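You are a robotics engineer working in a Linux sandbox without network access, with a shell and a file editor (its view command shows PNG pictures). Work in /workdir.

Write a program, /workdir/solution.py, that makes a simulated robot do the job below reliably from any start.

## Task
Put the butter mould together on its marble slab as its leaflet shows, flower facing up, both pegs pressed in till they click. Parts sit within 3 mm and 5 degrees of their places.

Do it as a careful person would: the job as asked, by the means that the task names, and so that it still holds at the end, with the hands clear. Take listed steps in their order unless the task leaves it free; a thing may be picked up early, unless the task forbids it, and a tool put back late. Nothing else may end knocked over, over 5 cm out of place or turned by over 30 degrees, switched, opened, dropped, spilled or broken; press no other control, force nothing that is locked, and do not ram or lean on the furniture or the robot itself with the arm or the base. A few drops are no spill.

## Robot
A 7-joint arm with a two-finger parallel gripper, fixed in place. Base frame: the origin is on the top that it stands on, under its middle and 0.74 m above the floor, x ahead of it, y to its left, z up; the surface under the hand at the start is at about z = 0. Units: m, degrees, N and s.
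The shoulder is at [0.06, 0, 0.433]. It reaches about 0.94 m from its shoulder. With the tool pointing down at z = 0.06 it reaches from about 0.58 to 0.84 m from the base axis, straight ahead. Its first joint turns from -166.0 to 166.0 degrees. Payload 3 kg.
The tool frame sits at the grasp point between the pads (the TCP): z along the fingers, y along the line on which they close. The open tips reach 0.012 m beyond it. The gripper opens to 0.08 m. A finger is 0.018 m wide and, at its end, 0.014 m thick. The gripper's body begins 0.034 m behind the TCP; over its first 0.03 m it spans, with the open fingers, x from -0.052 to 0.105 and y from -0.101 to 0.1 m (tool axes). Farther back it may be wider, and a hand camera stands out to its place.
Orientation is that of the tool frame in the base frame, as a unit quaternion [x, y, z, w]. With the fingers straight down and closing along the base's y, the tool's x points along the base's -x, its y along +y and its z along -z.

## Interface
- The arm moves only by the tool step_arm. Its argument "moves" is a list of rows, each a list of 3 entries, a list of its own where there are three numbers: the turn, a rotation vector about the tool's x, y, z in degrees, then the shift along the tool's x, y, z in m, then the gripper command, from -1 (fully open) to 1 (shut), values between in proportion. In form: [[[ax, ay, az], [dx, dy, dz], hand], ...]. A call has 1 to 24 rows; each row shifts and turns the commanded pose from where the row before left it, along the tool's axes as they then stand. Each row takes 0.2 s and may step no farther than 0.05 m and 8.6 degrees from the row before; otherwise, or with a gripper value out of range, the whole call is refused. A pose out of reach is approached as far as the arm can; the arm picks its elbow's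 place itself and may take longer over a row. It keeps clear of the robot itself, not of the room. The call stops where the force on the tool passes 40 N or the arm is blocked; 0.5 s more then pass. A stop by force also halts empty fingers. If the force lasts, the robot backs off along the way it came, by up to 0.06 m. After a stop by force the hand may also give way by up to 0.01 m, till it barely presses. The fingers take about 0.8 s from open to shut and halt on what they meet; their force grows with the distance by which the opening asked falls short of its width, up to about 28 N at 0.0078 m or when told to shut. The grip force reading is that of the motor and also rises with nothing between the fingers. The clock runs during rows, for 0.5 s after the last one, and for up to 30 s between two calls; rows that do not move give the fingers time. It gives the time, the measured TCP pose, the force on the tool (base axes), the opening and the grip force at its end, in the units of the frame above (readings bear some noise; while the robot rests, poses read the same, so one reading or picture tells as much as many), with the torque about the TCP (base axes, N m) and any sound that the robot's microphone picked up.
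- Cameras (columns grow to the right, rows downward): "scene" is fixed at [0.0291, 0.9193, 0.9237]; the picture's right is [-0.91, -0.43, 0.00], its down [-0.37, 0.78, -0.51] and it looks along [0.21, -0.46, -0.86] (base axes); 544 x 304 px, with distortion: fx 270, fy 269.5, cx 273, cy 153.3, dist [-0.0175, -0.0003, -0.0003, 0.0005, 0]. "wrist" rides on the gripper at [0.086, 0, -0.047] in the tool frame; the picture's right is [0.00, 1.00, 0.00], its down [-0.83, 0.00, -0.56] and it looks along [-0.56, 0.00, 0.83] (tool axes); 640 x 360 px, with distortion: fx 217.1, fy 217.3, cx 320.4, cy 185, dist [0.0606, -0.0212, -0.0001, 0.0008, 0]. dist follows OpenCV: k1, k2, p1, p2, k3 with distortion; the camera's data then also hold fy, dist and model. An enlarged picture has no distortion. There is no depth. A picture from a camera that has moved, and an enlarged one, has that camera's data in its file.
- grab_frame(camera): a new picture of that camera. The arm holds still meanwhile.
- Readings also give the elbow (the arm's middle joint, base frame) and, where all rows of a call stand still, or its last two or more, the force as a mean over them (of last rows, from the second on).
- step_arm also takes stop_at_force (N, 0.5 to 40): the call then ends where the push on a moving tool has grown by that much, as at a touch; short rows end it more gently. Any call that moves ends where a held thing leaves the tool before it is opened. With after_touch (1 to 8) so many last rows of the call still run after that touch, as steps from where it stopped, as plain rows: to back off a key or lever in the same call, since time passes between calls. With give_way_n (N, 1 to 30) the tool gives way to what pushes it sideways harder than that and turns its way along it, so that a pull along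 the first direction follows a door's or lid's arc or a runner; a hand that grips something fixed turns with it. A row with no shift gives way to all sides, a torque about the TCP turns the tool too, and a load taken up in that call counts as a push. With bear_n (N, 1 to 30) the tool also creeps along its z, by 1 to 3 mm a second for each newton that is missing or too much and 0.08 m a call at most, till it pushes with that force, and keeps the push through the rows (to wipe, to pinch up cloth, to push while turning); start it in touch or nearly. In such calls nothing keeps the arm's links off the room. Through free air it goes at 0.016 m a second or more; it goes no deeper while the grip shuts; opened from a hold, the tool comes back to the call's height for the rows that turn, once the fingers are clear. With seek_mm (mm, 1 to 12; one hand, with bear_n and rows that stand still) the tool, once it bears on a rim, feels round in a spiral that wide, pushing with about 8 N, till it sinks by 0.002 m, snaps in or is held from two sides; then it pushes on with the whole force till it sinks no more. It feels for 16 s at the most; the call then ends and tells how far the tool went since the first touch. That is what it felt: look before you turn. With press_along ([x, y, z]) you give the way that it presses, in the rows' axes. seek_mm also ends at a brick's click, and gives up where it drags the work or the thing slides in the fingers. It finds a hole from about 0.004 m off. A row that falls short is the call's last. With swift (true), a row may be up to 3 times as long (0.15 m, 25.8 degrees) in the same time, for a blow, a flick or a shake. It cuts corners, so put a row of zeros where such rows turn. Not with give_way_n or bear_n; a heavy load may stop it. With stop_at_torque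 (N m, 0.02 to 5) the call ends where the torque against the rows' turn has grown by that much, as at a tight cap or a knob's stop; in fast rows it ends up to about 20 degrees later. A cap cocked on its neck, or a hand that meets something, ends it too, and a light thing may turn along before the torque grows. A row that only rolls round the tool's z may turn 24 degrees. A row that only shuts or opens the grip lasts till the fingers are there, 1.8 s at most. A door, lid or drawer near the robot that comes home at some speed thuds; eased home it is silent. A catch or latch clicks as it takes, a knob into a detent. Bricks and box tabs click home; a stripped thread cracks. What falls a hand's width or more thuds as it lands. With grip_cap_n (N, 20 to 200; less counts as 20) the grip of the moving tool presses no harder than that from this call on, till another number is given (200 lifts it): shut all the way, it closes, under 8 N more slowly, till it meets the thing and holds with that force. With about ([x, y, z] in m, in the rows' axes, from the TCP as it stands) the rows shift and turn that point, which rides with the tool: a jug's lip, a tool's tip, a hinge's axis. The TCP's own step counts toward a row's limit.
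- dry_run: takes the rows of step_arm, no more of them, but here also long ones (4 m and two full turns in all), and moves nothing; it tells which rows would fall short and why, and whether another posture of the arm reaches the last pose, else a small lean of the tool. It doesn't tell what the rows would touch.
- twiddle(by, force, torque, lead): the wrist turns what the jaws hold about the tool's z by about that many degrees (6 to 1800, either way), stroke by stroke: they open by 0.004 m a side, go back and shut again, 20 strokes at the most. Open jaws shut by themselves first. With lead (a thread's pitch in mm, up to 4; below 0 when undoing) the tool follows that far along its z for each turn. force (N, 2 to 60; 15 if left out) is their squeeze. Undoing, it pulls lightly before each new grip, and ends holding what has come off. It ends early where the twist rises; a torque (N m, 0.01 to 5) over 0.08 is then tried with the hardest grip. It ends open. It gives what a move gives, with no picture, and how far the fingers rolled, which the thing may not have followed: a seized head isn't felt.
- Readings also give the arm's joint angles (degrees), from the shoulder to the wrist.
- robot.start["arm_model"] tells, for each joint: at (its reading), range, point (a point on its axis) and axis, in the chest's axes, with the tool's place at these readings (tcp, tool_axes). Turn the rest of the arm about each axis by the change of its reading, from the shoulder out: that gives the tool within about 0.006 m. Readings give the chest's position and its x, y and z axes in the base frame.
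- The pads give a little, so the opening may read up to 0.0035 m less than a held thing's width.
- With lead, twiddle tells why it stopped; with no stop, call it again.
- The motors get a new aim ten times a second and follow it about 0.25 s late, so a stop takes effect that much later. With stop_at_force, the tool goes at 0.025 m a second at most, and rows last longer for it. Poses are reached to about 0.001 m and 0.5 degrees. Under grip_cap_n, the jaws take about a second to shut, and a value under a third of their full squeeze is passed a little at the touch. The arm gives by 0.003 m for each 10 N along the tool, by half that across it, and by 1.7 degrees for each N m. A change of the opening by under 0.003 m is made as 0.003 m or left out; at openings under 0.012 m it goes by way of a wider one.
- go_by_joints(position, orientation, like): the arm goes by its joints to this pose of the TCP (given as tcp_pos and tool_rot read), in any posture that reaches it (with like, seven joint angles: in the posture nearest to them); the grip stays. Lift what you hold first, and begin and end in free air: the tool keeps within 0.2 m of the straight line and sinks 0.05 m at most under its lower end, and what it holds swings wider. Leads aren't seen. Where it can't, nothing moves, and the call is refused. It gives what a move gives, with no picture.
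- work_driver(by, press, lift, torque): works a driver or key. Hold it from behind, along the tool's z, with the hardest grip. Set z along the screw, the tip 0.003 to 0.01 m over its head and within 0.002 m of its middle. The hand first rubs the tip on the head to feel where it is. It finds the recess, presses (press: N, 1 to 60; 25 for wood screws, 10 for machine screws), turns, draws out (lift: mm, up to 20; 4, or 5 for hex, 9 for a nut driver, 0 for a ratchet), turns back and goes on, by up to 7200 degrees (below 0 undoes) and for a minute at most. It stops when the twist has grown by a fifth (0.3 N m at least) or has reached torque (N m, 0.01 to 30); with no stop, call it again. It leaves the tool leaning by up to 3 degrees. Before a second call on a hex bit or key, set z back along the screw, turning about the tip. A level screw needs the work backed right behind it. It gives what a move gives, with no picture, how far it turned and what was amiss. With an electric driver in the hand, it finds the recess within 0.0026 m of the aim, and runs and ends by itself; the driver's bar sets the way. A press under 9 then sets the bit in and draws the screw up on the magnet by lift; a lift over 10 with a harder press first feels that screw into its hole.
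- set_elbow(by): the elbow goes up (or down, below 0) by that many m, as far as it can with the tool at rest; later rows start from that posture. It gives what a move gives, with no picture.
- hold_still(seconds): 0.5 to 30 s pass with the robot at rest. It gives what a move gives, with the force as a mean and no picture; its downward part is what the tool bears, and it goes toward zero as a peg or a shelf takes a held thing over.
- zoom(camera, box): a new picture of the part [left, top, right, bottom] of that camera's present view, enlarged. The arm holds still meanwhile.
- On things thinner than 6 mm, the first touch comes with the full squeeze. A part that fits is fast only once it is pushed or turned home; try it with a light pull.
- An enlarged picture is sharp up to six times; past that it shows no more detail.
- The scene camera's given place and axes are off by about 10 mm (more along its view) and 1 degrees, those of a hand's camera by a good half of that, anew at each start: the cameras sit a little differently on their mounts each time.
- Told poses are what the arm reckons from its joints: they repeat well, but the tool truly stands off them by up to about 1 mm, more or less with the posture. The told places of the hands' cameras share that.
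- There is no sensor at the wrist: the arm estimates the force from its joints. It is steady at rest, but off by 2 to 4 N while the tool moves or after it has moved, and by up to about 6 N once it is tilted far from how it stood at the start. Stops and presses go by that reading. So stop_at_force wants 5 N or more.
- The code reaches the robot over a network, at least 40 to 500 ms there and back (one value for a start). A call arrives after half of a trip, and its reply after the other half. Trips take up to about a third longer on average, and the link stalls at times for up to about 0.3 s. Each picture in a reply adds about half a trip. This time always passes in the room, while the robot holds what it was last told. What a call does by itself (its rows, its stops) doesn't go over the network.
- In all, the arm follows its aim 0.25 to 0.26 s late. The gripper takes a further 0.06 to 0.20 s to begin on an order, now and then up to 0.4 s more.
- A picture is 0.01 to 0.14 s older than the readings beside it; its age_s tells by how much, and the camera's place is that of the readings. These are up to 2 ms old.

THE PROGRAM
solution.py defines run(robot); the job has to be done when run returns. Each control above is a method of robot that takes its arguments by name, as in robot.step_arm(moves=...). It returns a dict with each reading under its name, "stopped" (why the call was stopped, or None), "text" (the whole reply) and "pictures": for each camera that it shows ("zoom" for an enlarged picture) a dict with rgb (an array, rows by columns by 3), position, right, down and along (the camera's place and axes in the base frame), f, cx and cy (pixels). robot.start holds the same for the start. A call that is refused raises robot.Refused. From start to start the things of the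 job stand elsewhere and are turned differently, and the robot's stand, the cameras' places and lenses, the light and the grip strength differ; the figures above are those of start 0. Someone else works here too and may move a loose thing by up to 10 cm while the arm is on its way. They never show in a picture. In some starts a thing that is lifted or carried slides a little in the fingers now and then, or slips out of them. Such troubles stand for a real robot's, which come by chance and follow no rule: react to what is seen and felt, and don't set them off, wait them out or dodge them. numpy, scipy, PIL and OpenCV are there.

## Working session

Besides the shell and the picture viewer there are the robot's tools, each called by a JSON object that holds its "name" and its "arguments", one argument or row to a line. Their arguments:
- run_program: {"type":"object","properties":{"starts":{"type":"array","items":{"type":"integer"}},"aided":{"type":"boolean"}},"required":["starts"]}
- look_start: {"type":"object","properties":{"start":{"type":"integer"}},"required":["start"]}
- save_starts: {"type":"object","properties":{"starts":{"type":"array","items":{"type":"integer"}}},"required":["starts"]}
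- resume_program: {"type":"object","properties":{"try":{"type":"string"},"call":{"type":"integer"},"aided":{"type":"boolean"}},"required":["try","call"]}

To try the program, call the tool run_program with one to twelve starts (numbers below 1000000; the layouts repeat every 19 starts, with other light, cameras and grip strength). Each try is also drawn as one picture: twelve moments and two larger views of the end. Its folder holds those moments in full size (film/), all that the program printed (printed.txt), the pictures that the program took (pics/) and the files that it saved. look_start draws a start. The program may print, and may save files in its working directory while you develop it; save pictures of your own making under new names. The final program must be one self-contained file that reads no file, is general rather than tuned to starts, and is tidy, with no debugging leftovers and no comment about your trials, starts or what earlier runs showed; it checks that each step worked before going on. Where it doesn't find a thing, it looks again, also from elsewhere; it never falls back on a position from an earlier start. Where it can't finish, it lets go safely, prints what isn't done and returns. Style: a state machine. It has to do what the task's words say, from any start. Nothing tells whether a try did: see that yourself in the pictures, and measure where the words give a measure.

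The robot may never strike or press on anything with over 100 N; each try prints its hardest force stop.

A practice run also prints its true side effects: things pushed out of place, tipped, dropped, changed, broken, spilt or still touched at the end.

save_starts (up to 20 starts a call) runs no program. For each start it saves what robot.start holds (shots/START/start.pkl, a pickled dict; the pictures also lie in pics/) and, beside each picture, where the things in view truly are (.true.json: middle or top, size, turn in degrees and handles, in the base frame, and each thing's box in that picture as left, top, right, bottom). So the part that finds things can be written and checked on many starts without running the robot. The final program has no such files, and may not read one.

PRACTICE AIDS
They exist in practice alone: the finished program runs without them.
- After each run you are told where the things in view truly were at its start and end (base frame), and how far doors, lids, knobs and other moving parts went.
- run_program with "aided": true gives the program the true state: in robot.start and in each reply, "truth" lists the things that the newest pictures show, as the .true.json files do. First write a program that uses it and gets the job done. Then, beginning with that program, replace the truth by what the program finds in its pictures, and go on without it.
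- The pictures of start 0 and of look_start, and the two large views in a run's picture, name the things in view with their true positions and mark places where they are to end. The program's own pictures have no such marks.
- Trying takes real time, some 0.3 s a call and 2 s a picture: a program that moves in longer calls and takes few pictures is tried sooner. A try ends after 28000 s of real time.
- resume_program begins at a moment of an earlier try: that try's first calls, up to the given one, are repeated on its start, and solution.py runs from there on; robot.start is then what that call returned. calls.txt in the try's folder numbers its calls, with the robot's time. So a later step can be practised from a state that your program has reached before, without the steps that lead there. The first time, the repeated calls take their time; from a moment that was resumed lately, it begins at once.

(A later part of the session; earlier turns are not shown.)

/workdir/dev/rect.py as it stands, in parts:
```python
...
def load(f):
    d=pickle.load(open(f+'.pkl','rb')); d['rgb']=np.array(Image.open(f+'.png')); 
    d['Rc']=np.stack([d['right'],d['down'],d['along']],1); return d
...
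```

View /tmp/a.png

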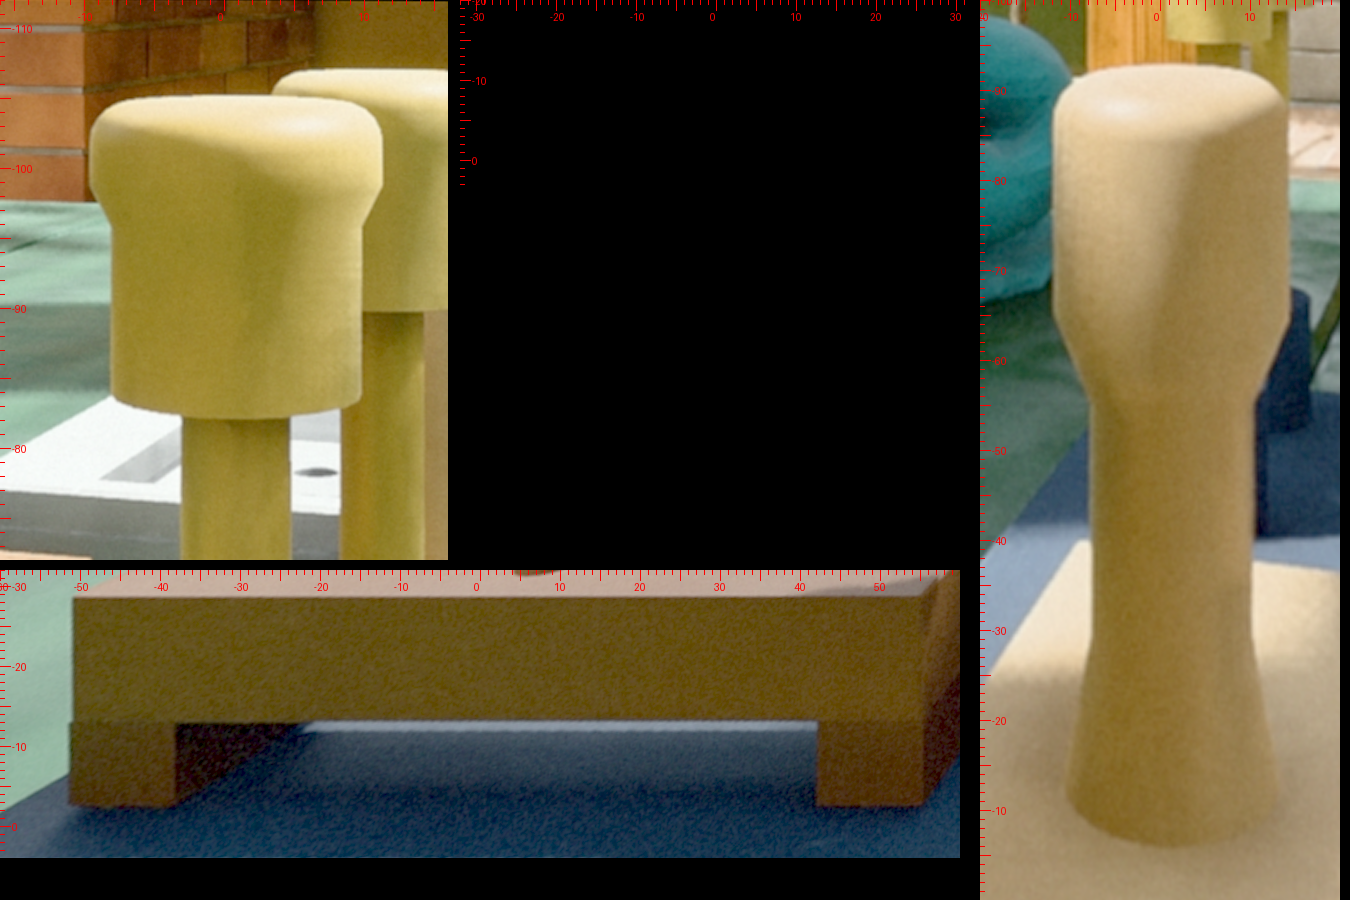

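```bash
cd /workdir; ls; ls dev runs; cat dev/lib0.py; cat dev/kin0.py
```

```text
dev
mont.py
pics
runs
shots
show_true.py
solution.py
start0
dev:
bp.py
e1.py
e2.py
e3.py
e4.py
grid.py
kin0.py
lib0.py
m_rack.py
m_slab.py
meas.py
rect.py
t1.py
t2.py
th_slab.pkl

runs:
002_start4
003_start7
004_start6
005_start1
006_start6
007_start6
import json, math, pickle
import numpy as np
from PIL import Image
from scipy.spatial.transform import Rotation as Rot
np.set_printoptions(precision=4, suppress=True, linewidth=200)
DOWN = np.diag([-1., 1., -1.])
CAM_P = np.array([0.086, 0, -0.0477])
def rz(d): return Rot.from_euler('z', d, degrees=True).as_matrix()
def ry(d): return Rot.from_euler('y', d, degrees=True).as_matrix()
def rx(d): return Rot.from_euler('x', d, degrees=True).as_matrix()
def tool(yaw, pitch=0.): return rz(yaw) @ DOWN @ ry(pitch)
class Arm:
    def __init__(s, robot):
        s.robot = robot; s.last = robot.start; s.grip = -1.; s.n = 0
        s.sync()
    def sync(s):
        s.p = np.array(s.last['tcp_pos']); s.R = Rot.from_quat(s.last['tool_rot']).as_matrix()
    def rows(s, p, R, v=0.03, w=7.):
        d = np.asarray(p) - s.p; rv = Rot.from_matrix(s.R.T @ R).as_rotvec()
        n = max(1, math.ceil(np.linalg.norm(d) / v), math.ceil(np.degrees(np.linalg.norm(rv)) / w))
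        out = []; Rc = s.R
        for i in range(n):
            out.append([np.degrees(rv / n).tolist(), (Rc.T @ d / n).tolist(), s.grip])
            Rc = Rc @ Rot.from_rotvec(rv / n).as_matrix()
        return out
    def move(s, p, R=None, v=0.03, w=7., **kw):
        R = s.R if R is None else R
        rows = s.rows(p, R, v, w)
        for i in range(0, len(rows), 24):
            s.last = s.robot.step_arm(moves=rows[i:i+24], **kw)
            if s.last['stopped']: break
        s.sync()
        err = s.p - p; er = np.degrees(Rot.from_matrix(R.T @ s.R).as_rotvec())
        print('move', np.asarray(p), 'err mm', (err*1e3).round(1), er.round(2), 'F', s.last['force'], 'q', s.last['joint angles'], s.last['stopped'] or '')
        return s.last
    def hand(s, g, **kw):
        s.grip = g
        s.last = s.robot.step_arm(moves=[[[0,0,0],[0,0,0],g]], **kw)
        print('hand', g, s.last['gripper_width'], s.last['grip_force'], s.last['force'], s.last['tcp_pos'])
        s.sync()
    def look_pose(s, target, dist, yaw, pitch=0., off=0.):
        R = tool(yaw, pitch)
        a = R @ ry(-34.2 + off) @ np.array([0, 0, 1.])
        return np.asarray(target) - dist * a - R @ CAM_P, R
    def shot(s, name, target=None, size=None):
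        if target is None:
            r = s.robot.grab_frame(camera='wrist'); pic = r['pictures']['wrist']
        else:
            Rc = s.R @ np.array([[0,1,0],[-0.827,0,-0.562],[-0.562,0,0.827]]).T
            q = Rc.T @ (np.asarray(target) - s.p - s.R @ CAM_P)
            x, y = q[:2] / q[2]; r2 = x*x + y*y; k = 1 + 0.0606*r2 - 0.0212*r2*r2
            u, v = 320.4 + 217.1*x*k, 185 + 217.3*y*k
            h = max(53, size / q[2] * 217 / 2); hv = h*9/16
            u = min(max(u, h), 640-h); v = min(max(v, hv), 360-hv)
            r = s.robot.zoom(camera='wrist', box=[int(u-h), int(v-hv), int(u+h), int(v+hv)]); pic = r['pictures']['zoom']
        Image.fromarray(pic['rgb']).save(name + '.png')
        d = {k: v for k, v in pic.items() if k != 'rgb'}; d['tcp'] = s.p; d['R'] = s.R; d['q'] = s.last['joint angles']
        pickle.dump(d, open(name + '.pkl', 'wb'))
import pickle,numpy as np
from scipy.spatial.transform import Rotation as Rot
def fk(m,q):
    R=np.eye(3);t=np.zeros(3)
    for i in range(7):
        a=np.array(m['axis'][i]);a/=np.linalg.norm(a);p=np.array(m['point'][i])
        Ri=Rot.from_rotvec(a*np.radians(q[i]-m['at'][i])).as_matrix()
        t=t+R@(p-Ri@p);R=R@Ri
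    return R@np.array(m['tcp'])+t+[0,0,.433],R@np.array(m['tool_axes']).T
```

```bash
cd /workdir; cat dev/meas.py; cat dev/m_slab.py; cat show_true.py
```

```text
"offline: bundle fit of part dimensions, part poses and the camera's mount"
import sys,pickle,numpy as np,cv2
from rect import load,stack
from PIL import Image,ImageDraw
from scipy.spatial.transform import Rotation as Rot
from scipy.optimize import least_squares
np.set_printoptions(precision=3,suppress=True,linewidth=200)
class M:
    def __init__(s): s.A=[];s.B=[];s.sol=[]
    def seg(s,a,b): s.A.append(a);s.B.append(b)
    def loop(s,pts):
        for i in range(len(pts)): s.seg(pts[i-1],pts[i])
    def rect(s,x0,x1,y0,y1,z): s.loop([(x0,y0,z),(x1,y0,z),(x1,y1,z),(x0,y1,z)])
    def circle(s,x,y,z,r,n=24): s.loop([(x+r*np.cos(a),y+r*np.sin(a),z) for a in np.arange(n)*2*np.pi/n])
    def box(s,x0,x1,y0,y1,z0,z1,c=0,top=True,vert=True,foot=False):
        x0,x1=sorted((x0,x1));y0,y1=sorted((y0,y1))
        P=[(1,0,0,x1),(-1,0,0,-x0),(0,1,0,y1),(0,-1,0,-y0),(0,0,1,z1),(0,0,-1,-z0)]
        P+=[(.707*a,.707*b,.707,.707*(d+z1-c)) for a,b,_,d in P[:4]]
        s.sol.append(P)
        if top:
            s.rect(x0+c,x1-c,y0+c,y1-c,z1)
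            if c: s.rect(x0,x1,y0,y1,z1-c)
        if vert:
            for x in(x0,x1):
                for y in(y0,y1): s.seg((x,y,z0),(x,y,z1-c))
        if foot: s.rect(x0,x1,y0,y1,z0)
    def place(s,x,y,z,yaw,tx=0,ty=0):
        R=Rot.from_euler('xyz',[tx,ty,yaw],degrees=True).as_matrix();t=np.array([x,y,z])
        A=np.array(s.A).reshape(-1,3)@R.T+t;B=np.array(s.B).reshape(-1,3)@R.T+t
        S=np.array(s.sol,float);N=S[...,:3]@R.T;D=S[...,3]+N@t
        return A,B,np.concatenate([N,D[...,None]],-1)
def visible(P,c,S,eps=.08):
    d=c-P;N=S[...,:3];D=S[...,3]-eps
    num=D[None]-np.einsum('skj,pj->psk',N,P);den=np.einsum('skj,pj->psk',N,d)
    den=np.where(abs(den)<1e-9,1e-9,den);t=num/den
    lo=np.where(den<0,t,-np.inf).max(2);hi=np.where(den>0,t,np.inf).min(2)
    return ~((np.maximum(lo,0)<np.minimum(hi,1)).any(1))
def cam(v,th,k=None):
    R=v['Rc'];p=v['position']*1e3
    p=p+R@np.array([th['dx'],th['dy'],th['dz']]);R=R@Rot.from_rotvec([th['ax'],th['ay'],th['az']],degrees=True).as_matrix()
    g=v['grp']
    if g+'x' in th: p=p+np.array([th[g+'x'],th[g+'y'],th[g+'z']])
    if g+'a' in th: R=R@Rot.from_rotvec([th[g+'a'],th[g+'b'],th[g+'c']],degrees=True).as_matrix()
    return R,p
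def proj(v,R,p,P):
    q=(P-p)@R;return np.stack([v['cx']+v['f']*q[:,0]/q[:,2],v['cy']+v['f']*q[:,1]/q[:,2]],1),q[:,2]
def prep(v): 
    v['L']=cv2.GaussianBlur(v['rgb'].astype('f4'),(0,0),.6);return v
def match(v,uv,n,L,thr=.012):
    s=np.arange(-L-1,L+1.01,.5);t=np.stack([-n[:,1],n[:,0]],1)
    pr=0
    for o in(-3,-1.5,0,1.5,3):
        X=uv[:,None]+s[None,:,None]*n[:,None]+o*t[:,None]
        pr=pr+cv2.remap(v['L'],X[...,0].astype('f4'),X[...,1].astype('f4'),cv2.INTER_CUBIC,borderMode=cv2.BORDER_REPLICATE)/5
    g=np.linalg.norm(pr[:,2:]-pr[:,:-2],axis=2)/1.73/(pr.mean((1,2))[:,None]+30);s=s[1:-1]
    pk=(g[:,1:-1]>g[:,:-2])&(g[:,1:-1]>=g[:,2:])&(g[:,1:-1]>thr)
    sc=np.where(pk,np.sqrt(g[:,1:-1])*np.exp(-.5*(s[1:-1]/(.6*L))**2),0);i=sc.argmax(1)+1;r=np.arange(len(i))
    a,b,c=g[r,i-1],g[r,i],g[r,i+1];off=s[i]+.5*.5*(a-c)/np.minimum(a-2*b+c,-1e-9)
    return off,np.where(sc.max(1)>0,b,0)
def scene(build,th):
    parts=build(th);return [np.concatenate([p[i] for p in parts]) for i in range(3)]
def samples(v,th,A,B,S,step=7):
    R,p=cam(v,th);ua,za=proj(v,R,p,A);ub,zb=proj(v,R,p,B)
    n=np.clip((np.linalg.norm(ua-ub,axis=1)/step).round().astype(int),1,200);n[(za<10)|(zb<10)]=0
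    idx=np.repeat(np.arange(len(A)),n);t=np.concatenate([(np.arange(k)+.5)/k for k in n if k])
    P=A[idx]+(B-A)[idx]*t[:,None];uv,z=proj(v,R,p,P);h,w=v['rgb'].shape[:2]
    ok=(uv[:,0]>4)&(uv[:,0]<w-5)&(uv[:,1]>4)&(uv[:,1]<h-5);idx,t,P,uv,z=idx[ok],t[ok],P[ok],uv[ok],z[ok]
    ok=visible(P,p,S);idx,t,uv,z=idx[ok],t[ok],uv[ok],z[ok]
    d=(ub-ua)[idx];d/=np.linalg.norm(d,axis=1)[:,None]+1e-9
    return idx,t,uv,np.stack([-d[:,1],d[:,0]],1),z
def fit(views,build,th,free,ranges,sig={}):
    th0=dict(th)
    for L in ranges:
        A,B,S=scene(build,th);obs=[]
        for v in views:
            idx,t,uv,n,z=samples(v,th,A,B,S)
            if len(idx)==0: continue
            Lp=max(2,L*v['f']/np.median(z));off,g=match(v,uv,n,np.ceil(Lp));ok=g>0
            obs.append((v,idx[ok],t[ok],(uv+off[:,None]*n)[ok],n[ok],np.minimum(1,g[ok]/.06)**.5,Lp))
        def res(x):
            t2=dict(th);t2.update(zip(free,x));A,B,_=scene(build,t2);out=[]
            for v,idx,t,m,n,w,Lp in obs:
                uv,_=proj(v,*cam(v,t2),A[idx]+(B-A)[idx]*t[:,None]);out.append(w*((uv-m)*n).sum(1)/max(.4,Lp/6))
            return np.concatenate(out+[[.3*(t2[k]-th0[k])/sig.get(k,3) for k in free]])
        x=np.array([th[k] for k in free],float);nf=len(free)
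        r=res(x);J=np.stack([(res(x+1e-3*e)-r)/1e-3 for e in np.eye(nf)],1);dx=np.zeros(nf)
        for it in range(10):
            e=r+J@dx;w=1/(1+e*e)**2 if it>3 else 1/(1+e*e);w[-nf:]=1
            H=J.T@(J*w[:,None]);dx=-np.linalg.solve(H,J.T@(w*r))
        th.update(zip(free,x+dx))
    cov=np.linalg.inv(H)
    print('med res',np.median(abs(e)),len(e));print('  '.join('%s=%.2f(%.2f)'%(k,th[k],np.sqrt(cov[i,i])) for i,k in enumerate(free) if '_' not in k))
    print('  '.join('%s=%.2f'%(k,th[k]) for i,k in enumerate(free) if '_' in k))
def groups(V,th,st=.6,sa=.1):
    G=[];sig={}
    for g in sorted({v['grp'] for v in V}):
        for k in 'xyzabc': th.setdefault(g+k,0);G.append(g+k);sig[g+k]=(st if k in 'xyz' else sa)/10
    return G,sig
def draw(v,build,th,s=2,rot=0):
    A,B,S=scene(build,th);idx,t,uv,n,z=samples(v,th,A,B,S,4)
    im=Image.fromarray((255*(v['rgb']/255.)**.6).astype('u1'));im=im.resize((im.size[0]*s,im.size[1]*s),Image.BICUBIC);D=ImageDraw.Draw(im)
    for x,y in (uv+.5)*s-.5: D.point((round(x),round(y)),fill='red');D.point((round(x)+1,round(y)),fill='red')
    return im.rotate(rot)
def views(d,names):
    out=[]
    for n in names:
        v=prep(load(d+'/'+n));v['grp']='_'.join(n.split('_')[:2])+('_' if n.count('_')>1 else 'w_');out.append(v)
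    return out
def tomo(V,th,pose,axis,spans,hr,zr,ppm=30):
    "edge rays in a cross-section; spans: list of (lo,hi) along the edge direction; axis 0: edges along x"
    R0=Rot.from_euler('z',pose[3],degrees=True).as_matrix();t0=np.array(pose[:3])
    H,Z=np.meshgrid(np.arange(*hr,1/ppm),np.arange(zr[1],zr[0],-1/ppm));out=np.zeros(H.shape+(3,))
    cols=[(1,0,0),(0,1,0),(.2,.4,1),(1,1,0),(1,0,1),(0,1,1),(1,.5,0),(.6,.6,.6),(.5,1,.5),(1,.5,.5),(.5,.5,1)]
    for v,c in zip(V,cols):
        acc=0;n=0
        for lo,hi in spans:
            for a in np.linspace(lo,hi,12):
                P=np.stack([H*0+a,H,Z] if axis==0 else [H,H*0+a,Z],-1).reshape(-1,3)@R0.T+t0
                uv,z=proj(v,*cam(v,th),P);h,w=v['rgb'].shape[:2]
                if uv.min()<1 or uv[:,0].max()>w-2 or uv[:,1].max()>h-2: continue
                uv=uv.reshape(H.shape+(2,)).astype('f4');acc=acc+cv2.remap(v['L'],uv[...,0],uv[...,1],cv2.INTER_CUBIC);n+=1
        if n<3: continue
        I=cv2.GaussianBlur(acc/n,(0,0),2.);gx=cv2.Sobel(I,-1,1,0).sum(2);gy=cv2.Sobel(I,-1,0,1).sum(2);g=np.hypot(gx,gy)/(I.sum(2)+90)
        m=(g[:,1:-1]>g[:,:-2])&(g[:,1:-1]>=g[:,2:])
        out[:,1:-1]+=(m*np.clip(g[:,1:-1]/.03,0,1)*(g[:,1:-1]>.006))[...,None]**.5*np.array(c)
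    im=Image.fromarray((np.clip(out,0,1)*255).astype('u1'));D=ImageDraw.Draw(im)
    for x in range(int(np.ceil(hr[0])),int(hr[1])+1):
        D.text(((x-hr[0])*ppm-6,0),str(x),fill='white')
        for z in range(int(np.ceil(zr[0])),int(zr[1])+1):
            X,Y=(x-hr[0])*ppm,(zr[1]-z)*ppm;D.rectangle([X-1,Y-1,X,Y],fill='white');D.text((0,Y-5),str(z),fill='white')
    return im
from meas import *
V=views('/workdir/runs/004_start6',['slab_a','slab_b','slab_c','slab_a_0','slab_a_1','slab_b_0','slab_b_1','slab_c_0','slab_c_1'])
def slab(t):
    m=M()
    m.box(-110,110,-65,65,0,t['zg'],top=False,foot=True)
    for s in(1,-1):
        m.box(-110,110,s*t['ry'],s*65,t['zg'],24,t['c'])
        m.box(s*t['rx'],s*110,-t['ry'],t['ry'],t['zg'],24,t['c'])
        m.box(s*t['bx'],s*t['rx'],-t['by'],t['by'],t['zg'],t['zb'],t['cb'])
        m.circle(s*t['hx'],0,t['zb'],t['hr'])
        m.seg((-t['rx'],s*t['ry'],t['zg']),(t['rx'],s*t['ry'],t['zg']))
        m.seg((-t['rx'],s*t['by'],t['zg']),(t['rx'],s*t['by'],t['zg']))
        m.seg((s*t['rx'],-t['ry'],t['zg']),(s*t['rx'],t['ry'],t['zg']))
    m.box(-t['bx'],t['bx'],-t['py'],t['py'],t['zg'],t['zp'],0)
    return [m.place(t['X'],t['Y'],t['Z'],t['W'])]
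th=dict(dx=4.6,dy=1,dz=11,ax=0,ay=0,az=0,X=310,Y=480,Z=0,W=-90,zg=16,zb=24,zp=20,ry=40.5,rx=100.5,c=1,cb=.5,bx=54.7,by=27.5,py=27.5,hx=82,hr=4.3)
D=['dx','dy','dz','ax','ay','az']
if __name__=='__main__':
    G,sig=groups(V,th)
    fit(V,slab,th,D+G,[3,2,1.5,1],sig)
    fit(V,slab,th,D+G+['zg','zb','zp','ry','rx','bx','by','py','hx','hr'],[1,.7,.5],sig)
    fit(V,slab,th,D+G+['c','cb','zg','zb','zp','ry','rx','bx','by','py','hx','hr'],[.5,.5,.4,.4,.4],sig)
    pickle.dump(th,open('th_slab.pkl','wb'))
    stack([draw(V[i],slab,th,s=2).resize((960,537),Image.LANCZOS) for i in(3,5,7,8)],'/tmp/a.png',2)
import json,sys,pickle
for s in range(19):
    d=json.load(open(f'shots/{s}/pics/000_scene.true.json'))
    st=pickle.load(open(f'shots/{s}/start.pkl','rb'))
    print('== start',s,st['tcp_pos'],st['tool_rot'], 'scene',st['pictures']['scene']['position'])
    for t in d['things']:
        print('   ',t['name'],t.get('centre'),t.get('size'),t.get('yaw'),t.get('tilt'),t.get('foot_top_z'))
```

View /workdir/start0/pics/000_scene.png

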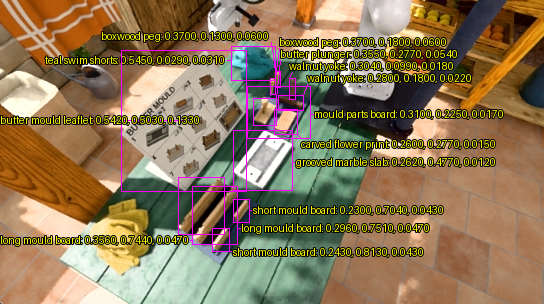

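```bash
cd /workdir; python3 - <<'E'
import json,pickle
ab={'grooved marble slab':'SLAB','carved flower print':'PR','long mould board':'L','short mould board':'S','walnut yoke':'Y','boxwood peg':'P','butter plunger':'PL','mould parts board':'tray','butter mould leaflet':'leaf'}
for s in range(19):
    d=json.load(open(f'shots/{s}/pics/000_scene.true.json'))
    st=pickle.load(open(f'shots/{s}/start.pkl','rb'))
    o=[]
    for t in sorted(d['things'],key=lambda t:t['name']):
        n=ab.get(t['name'])
        if n is None: 
            if 'rack' in t['name']: n='rack'
            else: continue
        c=t['centre'];o.append('%s(%d,%d,%d)'%(n,c[0]*1e3,c[1]*1e3,round(t.get('yaw') or 0)))
    print(s,' '.join(o))
print(json.dumps(d)[:1500])
E
ls runs/004_start6 | head -80
```

```text
0 P(370,180,180) P(370,130,180) leaf(542,503,-93) PL(355,277,-90) PR(260,277,-90) SLAB(262,477,-96) L(296,751,-97) L(356,744,83) tray(310,225,-90) S(243,813,-97) S(230,704,-97) Y(280,180,-90) Y(304,99,-160)
1 P(309,-163,-180) P(309,-213,-180) leaf(486,121,-89) PL(294,-66,-90) PR(199,-66,-90) SLAB(253,133,-87) L(242,396,-92) L(302,395,88) rack(242,396,-92) S(184,453,-92) S(181,343,-92) Y(219,-163,-90) Y(219,-213,-90)
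2 P(360,183,-178) P(361,133,-178) leaf(536,474,-91) PL(342,280,-88) PR(247,277,-88) SLAB(310,480,-90) L(296,753,-95) L(356,748,85) tray(298,226,-88) S(241,813,-95) S(232,703,-95) Y(270,180,-88) Y(271,130,-88)
3 P(177,-346,135) P(141,-382,135) leaf(490,-269,-138) PL(235,-267,-135) PR(168,-200,-135) SLAB(325,-78,-128) L(540,101,-134) L(583,59,46) tray(166,-272,-135) S(536,183,-134) S(459,104,-134) Y(113,-283,-135) Y(78,-318,-135)
4 P(180,-332,138) P(147,-370,138) leaf(542,-225,-136) PL(234,-250,-132) PR(163,-187,-132) SLAB(365,-59,146) L(527,88,-135) L(569,46,45) rack(527,88,-135) S(523,170,-135) S(445,92,-135) Y(113,-272,-132) Y(80,-309,-132)
5 P(370,-120,180) P(370,-170,180) leaf(544,162,-91) PL(355,-23,-90) PR(260,-23,-90) SLAB(292,175,-87) L(298,442,-90) L(358,442,90) tray(310,-75,-90) S(238,497,-90) S(238,387,-90) Y(280,-120,-90) Y(280,-170,-90)
6 P(370,180,180) P(370,130,180) leaf(538,496,-85) PL(355,277,-90) PR(260,277,-90) SLAB(310,480,-90) L(310,738,-90) L(370,737,90) tray(310,225,-90) S(250,793,-90) S(249,683,-90) Y(280,180,-90) Y(280,130,-90)
7 P(370,-120,180) P(370,-170,180) leaf(540,180,-90) PL(399,-33,92) PR(260,-23,-90) SLAB(329,185,90) L(300,461,-93) L(360,458,87) rack(300,461,-93) S(243,519,-93) S(237,409,-93) Y(280,-120,-90) Y(280,-170,-90)
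8 P(370,80,-180) P(370,30,-180) PL(367,199,25) PR(260,177,-90) SLAB(287,385,-86) L(283,650,-93) L(343,647,87) rack(283,650,-93) S(225,708,-93) S(220,598,-93) Y(280,80,-90) Y(280,30,-90)
9 P(141,-382,135) P(106,-417,135) leaf(474,-290,-135) PL(232,-322,45) PR(132,-235,-135) SLAB(303,-123,38) L(495,82,-130) L(541,43,50) rack(495,82,-130) S(485,162,-130) S(414,78,-130) Y(78,-318,-135) Y(42,-354,-135)
10 P(212,-311,135) P(177,-346,135) leaf(548,-214,-135) PL(270,-232,-135) PR(203,-165,-135) SLAB(365,-50,-138) L(558,150,-138) L(598,105,42) rack(558,150,-138) S(559,231,-138) S(477,158,-138) Y(148,-247,-135) Y(113,-283,-135)
11 P(370,80,-180) P(370,30,-180) leaf(540,364,-86) PL(355,177,-90) PR(260,177,-90) SLAB(302,376,-86) L(290,637,-100) L(349,627,80) rack(290,637,-100) tray(310,125,-90) S(240,701,-100) S(222,592,-100) Y(280,80,-90) Y(280,30,-90)
12 P(370,-120,180) P(370,-170,180) leaf(537,275,-89) PL(399,-28,-85) PR(260,-23,-90) SLAB(311,179,-85) L(312,437,-89) L(372,437,91) tray(310,-75,-90) S(251,491,-89) S(253,381,-89) Y(280,-120,-90) Y(280,-170,-90)
13 P(141,-382,135) P(106,-417,135) leaf(420,-340,-137) PL(199,-303,-135) PR(132,-235,-135) SLAB(314,-124,-137) L(491,53,-135) L(534,11,45) rack(491,53,-135) tray(131,-308,-135) S(488,134,-135) S(410,57,-135) Y(78,-318,-135) Y(31,-381,-22)
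14 P(379,-8,-173) P(385,-57,-173) leaf(540,280,-90) PL(364,143,-81) PR(257,75,-83) SLAB(280,303,-5) L(308,536,-95) L(368,530,85) rack(308,536,-95) S(253,596,-95) S(243,486,-95) Y(289,-19,-83) Y(295,-68,-83)
15 P(141,-382,135) P(106,-417,135) leaf(474,-290,-135) PL(240,-278,163) PR(132,-235,-135) SLAB(293,-131,133) L(502,85,-145) L(536,36,35) tray(131,-308,-135) S(512,166,-145) S(422,103,-145) Y(78,-318,-135) Y(42,-354,-135)
16 P(177,-346,135) P(141,-382,135) leaf(522,-249,-131) PL(252,-267,32) PR(168,-200,-135) SLAB(346,-86,-135) L(521,90,-139) L(561,45,41) tray(166,-272,-135) S(523,171,-139) S(440,99,-139) Y(113,-283,-135) Y(74,-351,-86)
17 P(370,180,180) P(370,130,180) leaf(538,492,-89) PL(358,251,180) PR(260,277,-90) SLAB(310,480,-90) L(296,735,-97) L(356,728,83) tray(310,225,-90) S(243,797,-97) S(230,688,-97) Y(280,180,-90) Y(280,130,-90)
18 P(105,-337,132) P(68,-370,132) leaf(417,-278,-136) PL(185,-270,-127) PR(105,-190,-138) SLAB(279,-48,124) L(450,102,-128) L(498,65,52) tray(99,-262,-138) S(437,182,-128) S(369,95,-128) Y(45,-269,-138) Y(1,-310,45)
{"time_s": 0.0, "things": [{"name": "grooved marble slab", "centre": [0.279, -0.048, 0.012], "size": [0.22, 0.13, 0.024], "yaw": 124.0, "tilt": 0, "foot_top_z": [0.0, 0.024], "box": [214, 160, 308, 223]}, {"name": "long mould board", "centre": [0.45, 0.102, 0.047], "size": [0.2, 0.012, 0.078], "yaw": -128.0, "tilt": 0, "foot_top_z": [0.008, 0.086], "box": [197, 200, 236, 296]}, {"name": "short mould board", "centre": [0.437, 0.182, 0.043], "size": [0.063, 0.01, 0.07], "yaw": -128.0, "tilt": 0, "foot_top_z": [0.008, 0.078], "box": [231, 249, 245, 296]}, {"name": "walnut yoke", "centre": [0.045, -0.269, 0.022], "size": [0.018, 0.108, 0.028], "yaw": -138.0, "tilt": 0, "foot_top_z": [0.008, 0.036], "box": [281, 117, 313, 130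]}, {"name": "long mould board", "centre": [0.498, 0.065, 0.047], "size": [0.2, 0.012, 0.078], "yaw": 52.0, "tilt": 0, "foot_top_z": [0.008, 0.086], "box": [169, 196, 213, 290]}, {"name": "short mould board", "centre": [0.369, 0.095, 0.043], "size": [0.063, 0.01, 0.07], "yaw": -128.0, "tilt": 0, "foot_top_z": [0.008, 0.078], "box": [245, 210, 258, 251]}, {"name": "walnut yoke", "centre": [0.001, -0.31, 0.022], "size": [0.018, 0.108, 0.028], "yaw": 45.0, "tilt": 0, "foot_top_z": [0.008, 0.036], "box": [286, 108, 318, 123]}, {"name": "carved flower print", "centre": [0.105, -0.19, 0.015], "size": [0.108, 0.054, 0.014], "yaw": -138.0, "tilt": 0, "foot_top_z": [0.008, 0.022], "box": [279, 130, 298, 157]}, {"name": "butter plunger", "centre": [0.185, -0.27, 0.054],
calls.txt
film
film.png
parts_a.pkl
parts_a.png
parts_a_0.pkl
parts_a_0.png
parts_a_1.pkl
parts_a_1.png
parts_a_2.pkl
parts_a_2.png
parts_a_3.pkl
parts_a_3.png
parts_b.pkl
parts_b.png
parts_b_0.pkl
parts_b_0.png
parts_b_1.pkl
parts_b_1.png
parts_b_2.pkl
parts_b_2.png
parts_b_3.pkl
parts_b_3.png
pics
printed.txt
rack_a.pkl
rack_a.png
rack_a_0.pkl
rack_a_0.png
rack_a_1.pkl
rack_a_1.png
rack_a_2.pkl
rack_a_2.png
rack_b.pkl
rack_b.png
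rack_b_0.pkl
rack_b_0.png
rack_b_1.pkl
rack_b_1.png
rack_b_2.pkl
rack_b_2.png
rack_c.pkl
rack_c.png
rack_c_0.pkl
rack_c_0.png
rack_c_1.pkl
rack_c_1.png
slab_a.pkl
slab_a.png
slab_a_0.pkl
slab_a_0.png
slab_a_1.pkl
slab_a_1.png
slab_b.pkl
slab_b.png
slab_b_0.pkl
slab_b_0.png
slab_b_1.pkl
slab_b_1.png
slab_c.pkl
slab_c.png
slab_c_0.pkl
slab_c_0.png
slab_c_1.pkl
slab_c_1.png
solution.py
```

```bash
cd /workdir; python3 mont.py /tmp/a.png 3 0 1 runs/004_start6/{slab_a,slab_a_0,slab_b_1,rack_a,rack_a_0,rack_b_1,parts_a,parts_a_0,parts_a_1,parts_a_2,parts_a_3,parts_b}.png; cat mont.py; cat dev/e4.py; cat dev/rect.py; python3 -c "
import pickle
d=pickle.load(open('shots/6/start.pkl','rb'))
print(d['arm_model']);print({k:v for k,v in d['pictures']['wrist'].items() if k!='rgb'});print({k:v for k,v in d['pictures']['scene'].items() if k!='rgb'});print(d.keys())"
```

```text
import sys
from PIL import Image
def mont(files,out,cols=2,rot=0,scale=1):
    ims=[Image.open(f).convert('RGB').rotate(rot) for f in files]
    w=max(i.size[0] for i in ims);h=max(i.size[1] for i in ims)
    rows=(len(ims)+cols-1)//cols
    M=Image.new('RGB',(w*cols,h*rows))
    for i,im in enumerate(ims): M.paste(im,((i%cols)*w,(i//cols)*h))
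    if scale!=1: M=M.resize((int(M.size[0]*scale),int(M.size[1]*scale)),Image.LANCZOS)
    M.save(out)
if __name__=='__main__':
    mont(sys.argv[5:],sys.argv[1],int(sys.argv[2]),int(sys.argv[3]),float(sys.argv[4]))
def run(robot):
    A = Arm(robot)
    def rd(tag, r):
        A.last = r; A.sync()
        e = (A.p - ref[0])*1e3; er = np.degrees(Rot.from_matrix(ref[1].T @ A.R).as_rotvec())
        print(tag, r['t'], e.round(1), er.round(2), r['force'], r['joint angles'], r['stopped'] or '')
    A.move([0.42,-0.05,0.3], tool(90))
    for name,t,size in (('side_a',[0.37,0.155,0.07],0.2),('side_b',[0.355,0.277,0.06],0.2)):
        p,R = A.look_pose(t, 0.2, 105 if name=='side_a' else 180, -40)
        if name=='side_b':
            A.move([0.42,-0.05,0.3], tool(90)); p,R = A.look_pose([0.355,0.277,0.06], 0.2, -90+15, -35)
            A.move([0.33,0.4,0.3], tool(0)); A.move(p+[0,0,0.1],R)
        A.move(p,R); robot.hold_still(seconds=0.5); A.shot(name,t,size); A.shot(name+'_0',np.array(t)+[0,0,0.025],0.1)
        if name=='side_a': A.shot('side_a_1',[0.28,0.13,0.02],0.14)
    A.move(A.p+[0,0,0.1]); A.move([0.31,0.48,0.2], tool(90)); A.move([0.31,0.48,0.14], tool(90))
    ref = (np.array([0.31,0.48,0.14]), tool(90))
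    rd('hold', robot.hold_still(seconds=0.5))
    Z=[[0,0,0],[0,0,0],-1]
    for d in ([.0003,0,0],)*8+([-.0003,0,0],)*8+([0,.0003,0],)*6+([0,-.0003,0],)*6:
        rd('small %s' % d, robot.step_arm(moves=[[[0,0,0],d,-1]]))
    for i in range(5): rd('down', robot.step_arm(moves=[[[0,0,0],[0,0,.004],-1]]))
    for i in range(2): rd('down slow', robot.step_arm(moves=[[[0,0,0],[0,0,.001],-1]]*10))
    rd('up', robot.step_arm(moves=[[[0,0,0],[0,0,-.02],-1]]*2))
    for k in range(3):
        rows=[]; prev=np.zeros(6)
        for i in range(12):
            a=(1-(i+1)/12)*(-1)**i*np.array([.5,.5,.5,.0012,.0012,.0012])
            rows.append([(a-prev)[:3].tolist(),(a-prev)[3:].tolist(),-1]); prev=a
        rd('dither', robot.step_arm(moves=rows))
    for a in ([0,0,.15],)*6+([0,0,-.15],)*6:
        rd('small %s' % a, robot.step_arm(moves=[[a,[0,0,0],-1]]))
import pickle,numpy as np,cv2
from PIL import Image, ImageDraw
from scipy.spatial.transform import Rotation as Rot
def load(f):
    d=pickle.load(open(f+'.pkl','rb')); d['rgb']=np.array(Image.open(f+'.png')); 
    d['Rc']=np.stack([d['right'],d['down'],d['along']],1); return d
def rect(d,o,u,v,ur,vr,ppm=8,delta=None,gam=0.6):
    "plane o + a*u + b*v, a in ur, b in vr (mm)"
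    a=np.arange(ur[0],ur[1],1/ppm); b=np.arange(vr[0],vr[1],1/ppm)
    A,B=np.meshgrid(a,b); P=np.array(o)+(A[...,None]*np.array(u)+B[...,None]*np.array(v))/1e3
    R=d['Rc'];p=d['position']
    if delta is not None: p=p+R@delta[:3]; R=R@Rot.from_rotvec(delta[3:]).as_matrix()
    q=(P-p)@R
    im=cv2.remap(d['rgb'],(d['cx']+d['f']*q[...,0]/q[...,2]).astype('f4'),(d['cy']+d['f']*q[...,1]/q[...,2]).astype('f4'),cv2.INTER_CUBIC)
    im=Image.fromarray((255*(im/255.)**gam).astype('u1')); D=ImageDraw.Draw(im)
    for x in range(int(np.ceil(ur[0])),int(ur[1])):
        X=(x-ur[0])*ppm; D.line([(X,0),(X,10 if x%5==0 else 4)],fill='red')
        if x%10==0: D.text((X-6,11),str(x),fill='red')
    for y in range(int(np.ceil(vr[0])),int(vr[1])):
        Y=(y-vr[0])*ppm; D.line([(0,Y),(10 if y%5==0 else 4,Y)],fill='red')
        if y%10==0: D.text((12,Y-5),str(y),fill='red')
    return im
def stack(ims,out,cols=1):
    w=max(i.size[0] for i in ims);h=max(i.size[1] for i in ims)
    M=Image.new('RGB',(w*cols,h*((len(ims)+cols-1)//cols)))
    for i,im in enumerate(ims): M.paste(im,((i%cols)*w,(i//cols)*h))
    M.save(out)
{'at': [17.68, -9.92, 1.63, 150.26, 0.43, 39.68, 18.93], 'range': [[-164.0, 164.0], [-99.0, 99.0], [-164.0, 164.0], [6.0, 174.0], [-164.0, 164.0], [-33.0, 179.0], [-209.0, 119.0]], 'point': [[0.06, 0.0, 0.0], [0.06, 0.0, 0.0], [0.0081, -0.0165, 0.3113], [0.0848, 0.0104, 0.3255], [0.3765, 0.1111, 0.0825], [0.3765, 0.1111, 0.0825], [0.4597, 0.1397, -0.0245]], 'axis': [[0.0, 0.0, 1.0], [-0.3036, 0.9528, 0.0], [-0.1641, -0.0523, 0.9851], [-0.3302, 0.9439, -0.0049], [0.6036, 0.2072, -0.7699], [-0.3247, 0.9458, -0.0001], [-0.0004, -0.0002, -1.0]], 'slides': [False, False, False, False, False, False, False], 'tcp': [0.4596, 0.1397, -0.1245], 'tool_axes': [[-1.0, -0.0002, 0.0004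], [-0.0002, 1.0, -0.0002], [-0.0004, -0.0002, -1.0]]}
{'position': array([0.3735, 0.1403, 0.3564]), 'right': array([ 1.e-04,  1.e+00, -0.e+00]), 'down': array([0.827 , 0.    , 0.5623]), 'along': array([ 5.623e-01, -1.000e-04, -8.270e-01]), 'f': 217.1, 'cx': 320.4, 'cy': 185.0, 'fy': 217.3, 'dist': array([ 0.0606, -0.0212, -0.0001,  0.0008,  0.    ]), 'model': 'radial', 'age_s': 0.03}
{'position': array([-0.2221,  0.6376,  1.2952]), 'right': array([-0.4138, -0.9104,  0.    ]), 'down': array([-0.831 ,  0.3777, -0.4085]), 'along': array([ 0.3719, -0.169 , -0.9128]), 'f': 402.9, 'cx': 273.0, 'cy': 153.3, 'fy': 402.2, 'dist': array([-0.0175, -0.0003, -0.0003,  0.0005,  0.    ]), 'model': 'radial', 'age_s': 0.036}
dict_keys(['stopped', 'text', 't', 'tcp_pos', 'tool_rot', 'force', 'torque', 'gripper_width', 'grip_force', 'joint angles', 'elbow', 'chest position', 'chest axes', 'pictures', 'arm_model'])
```

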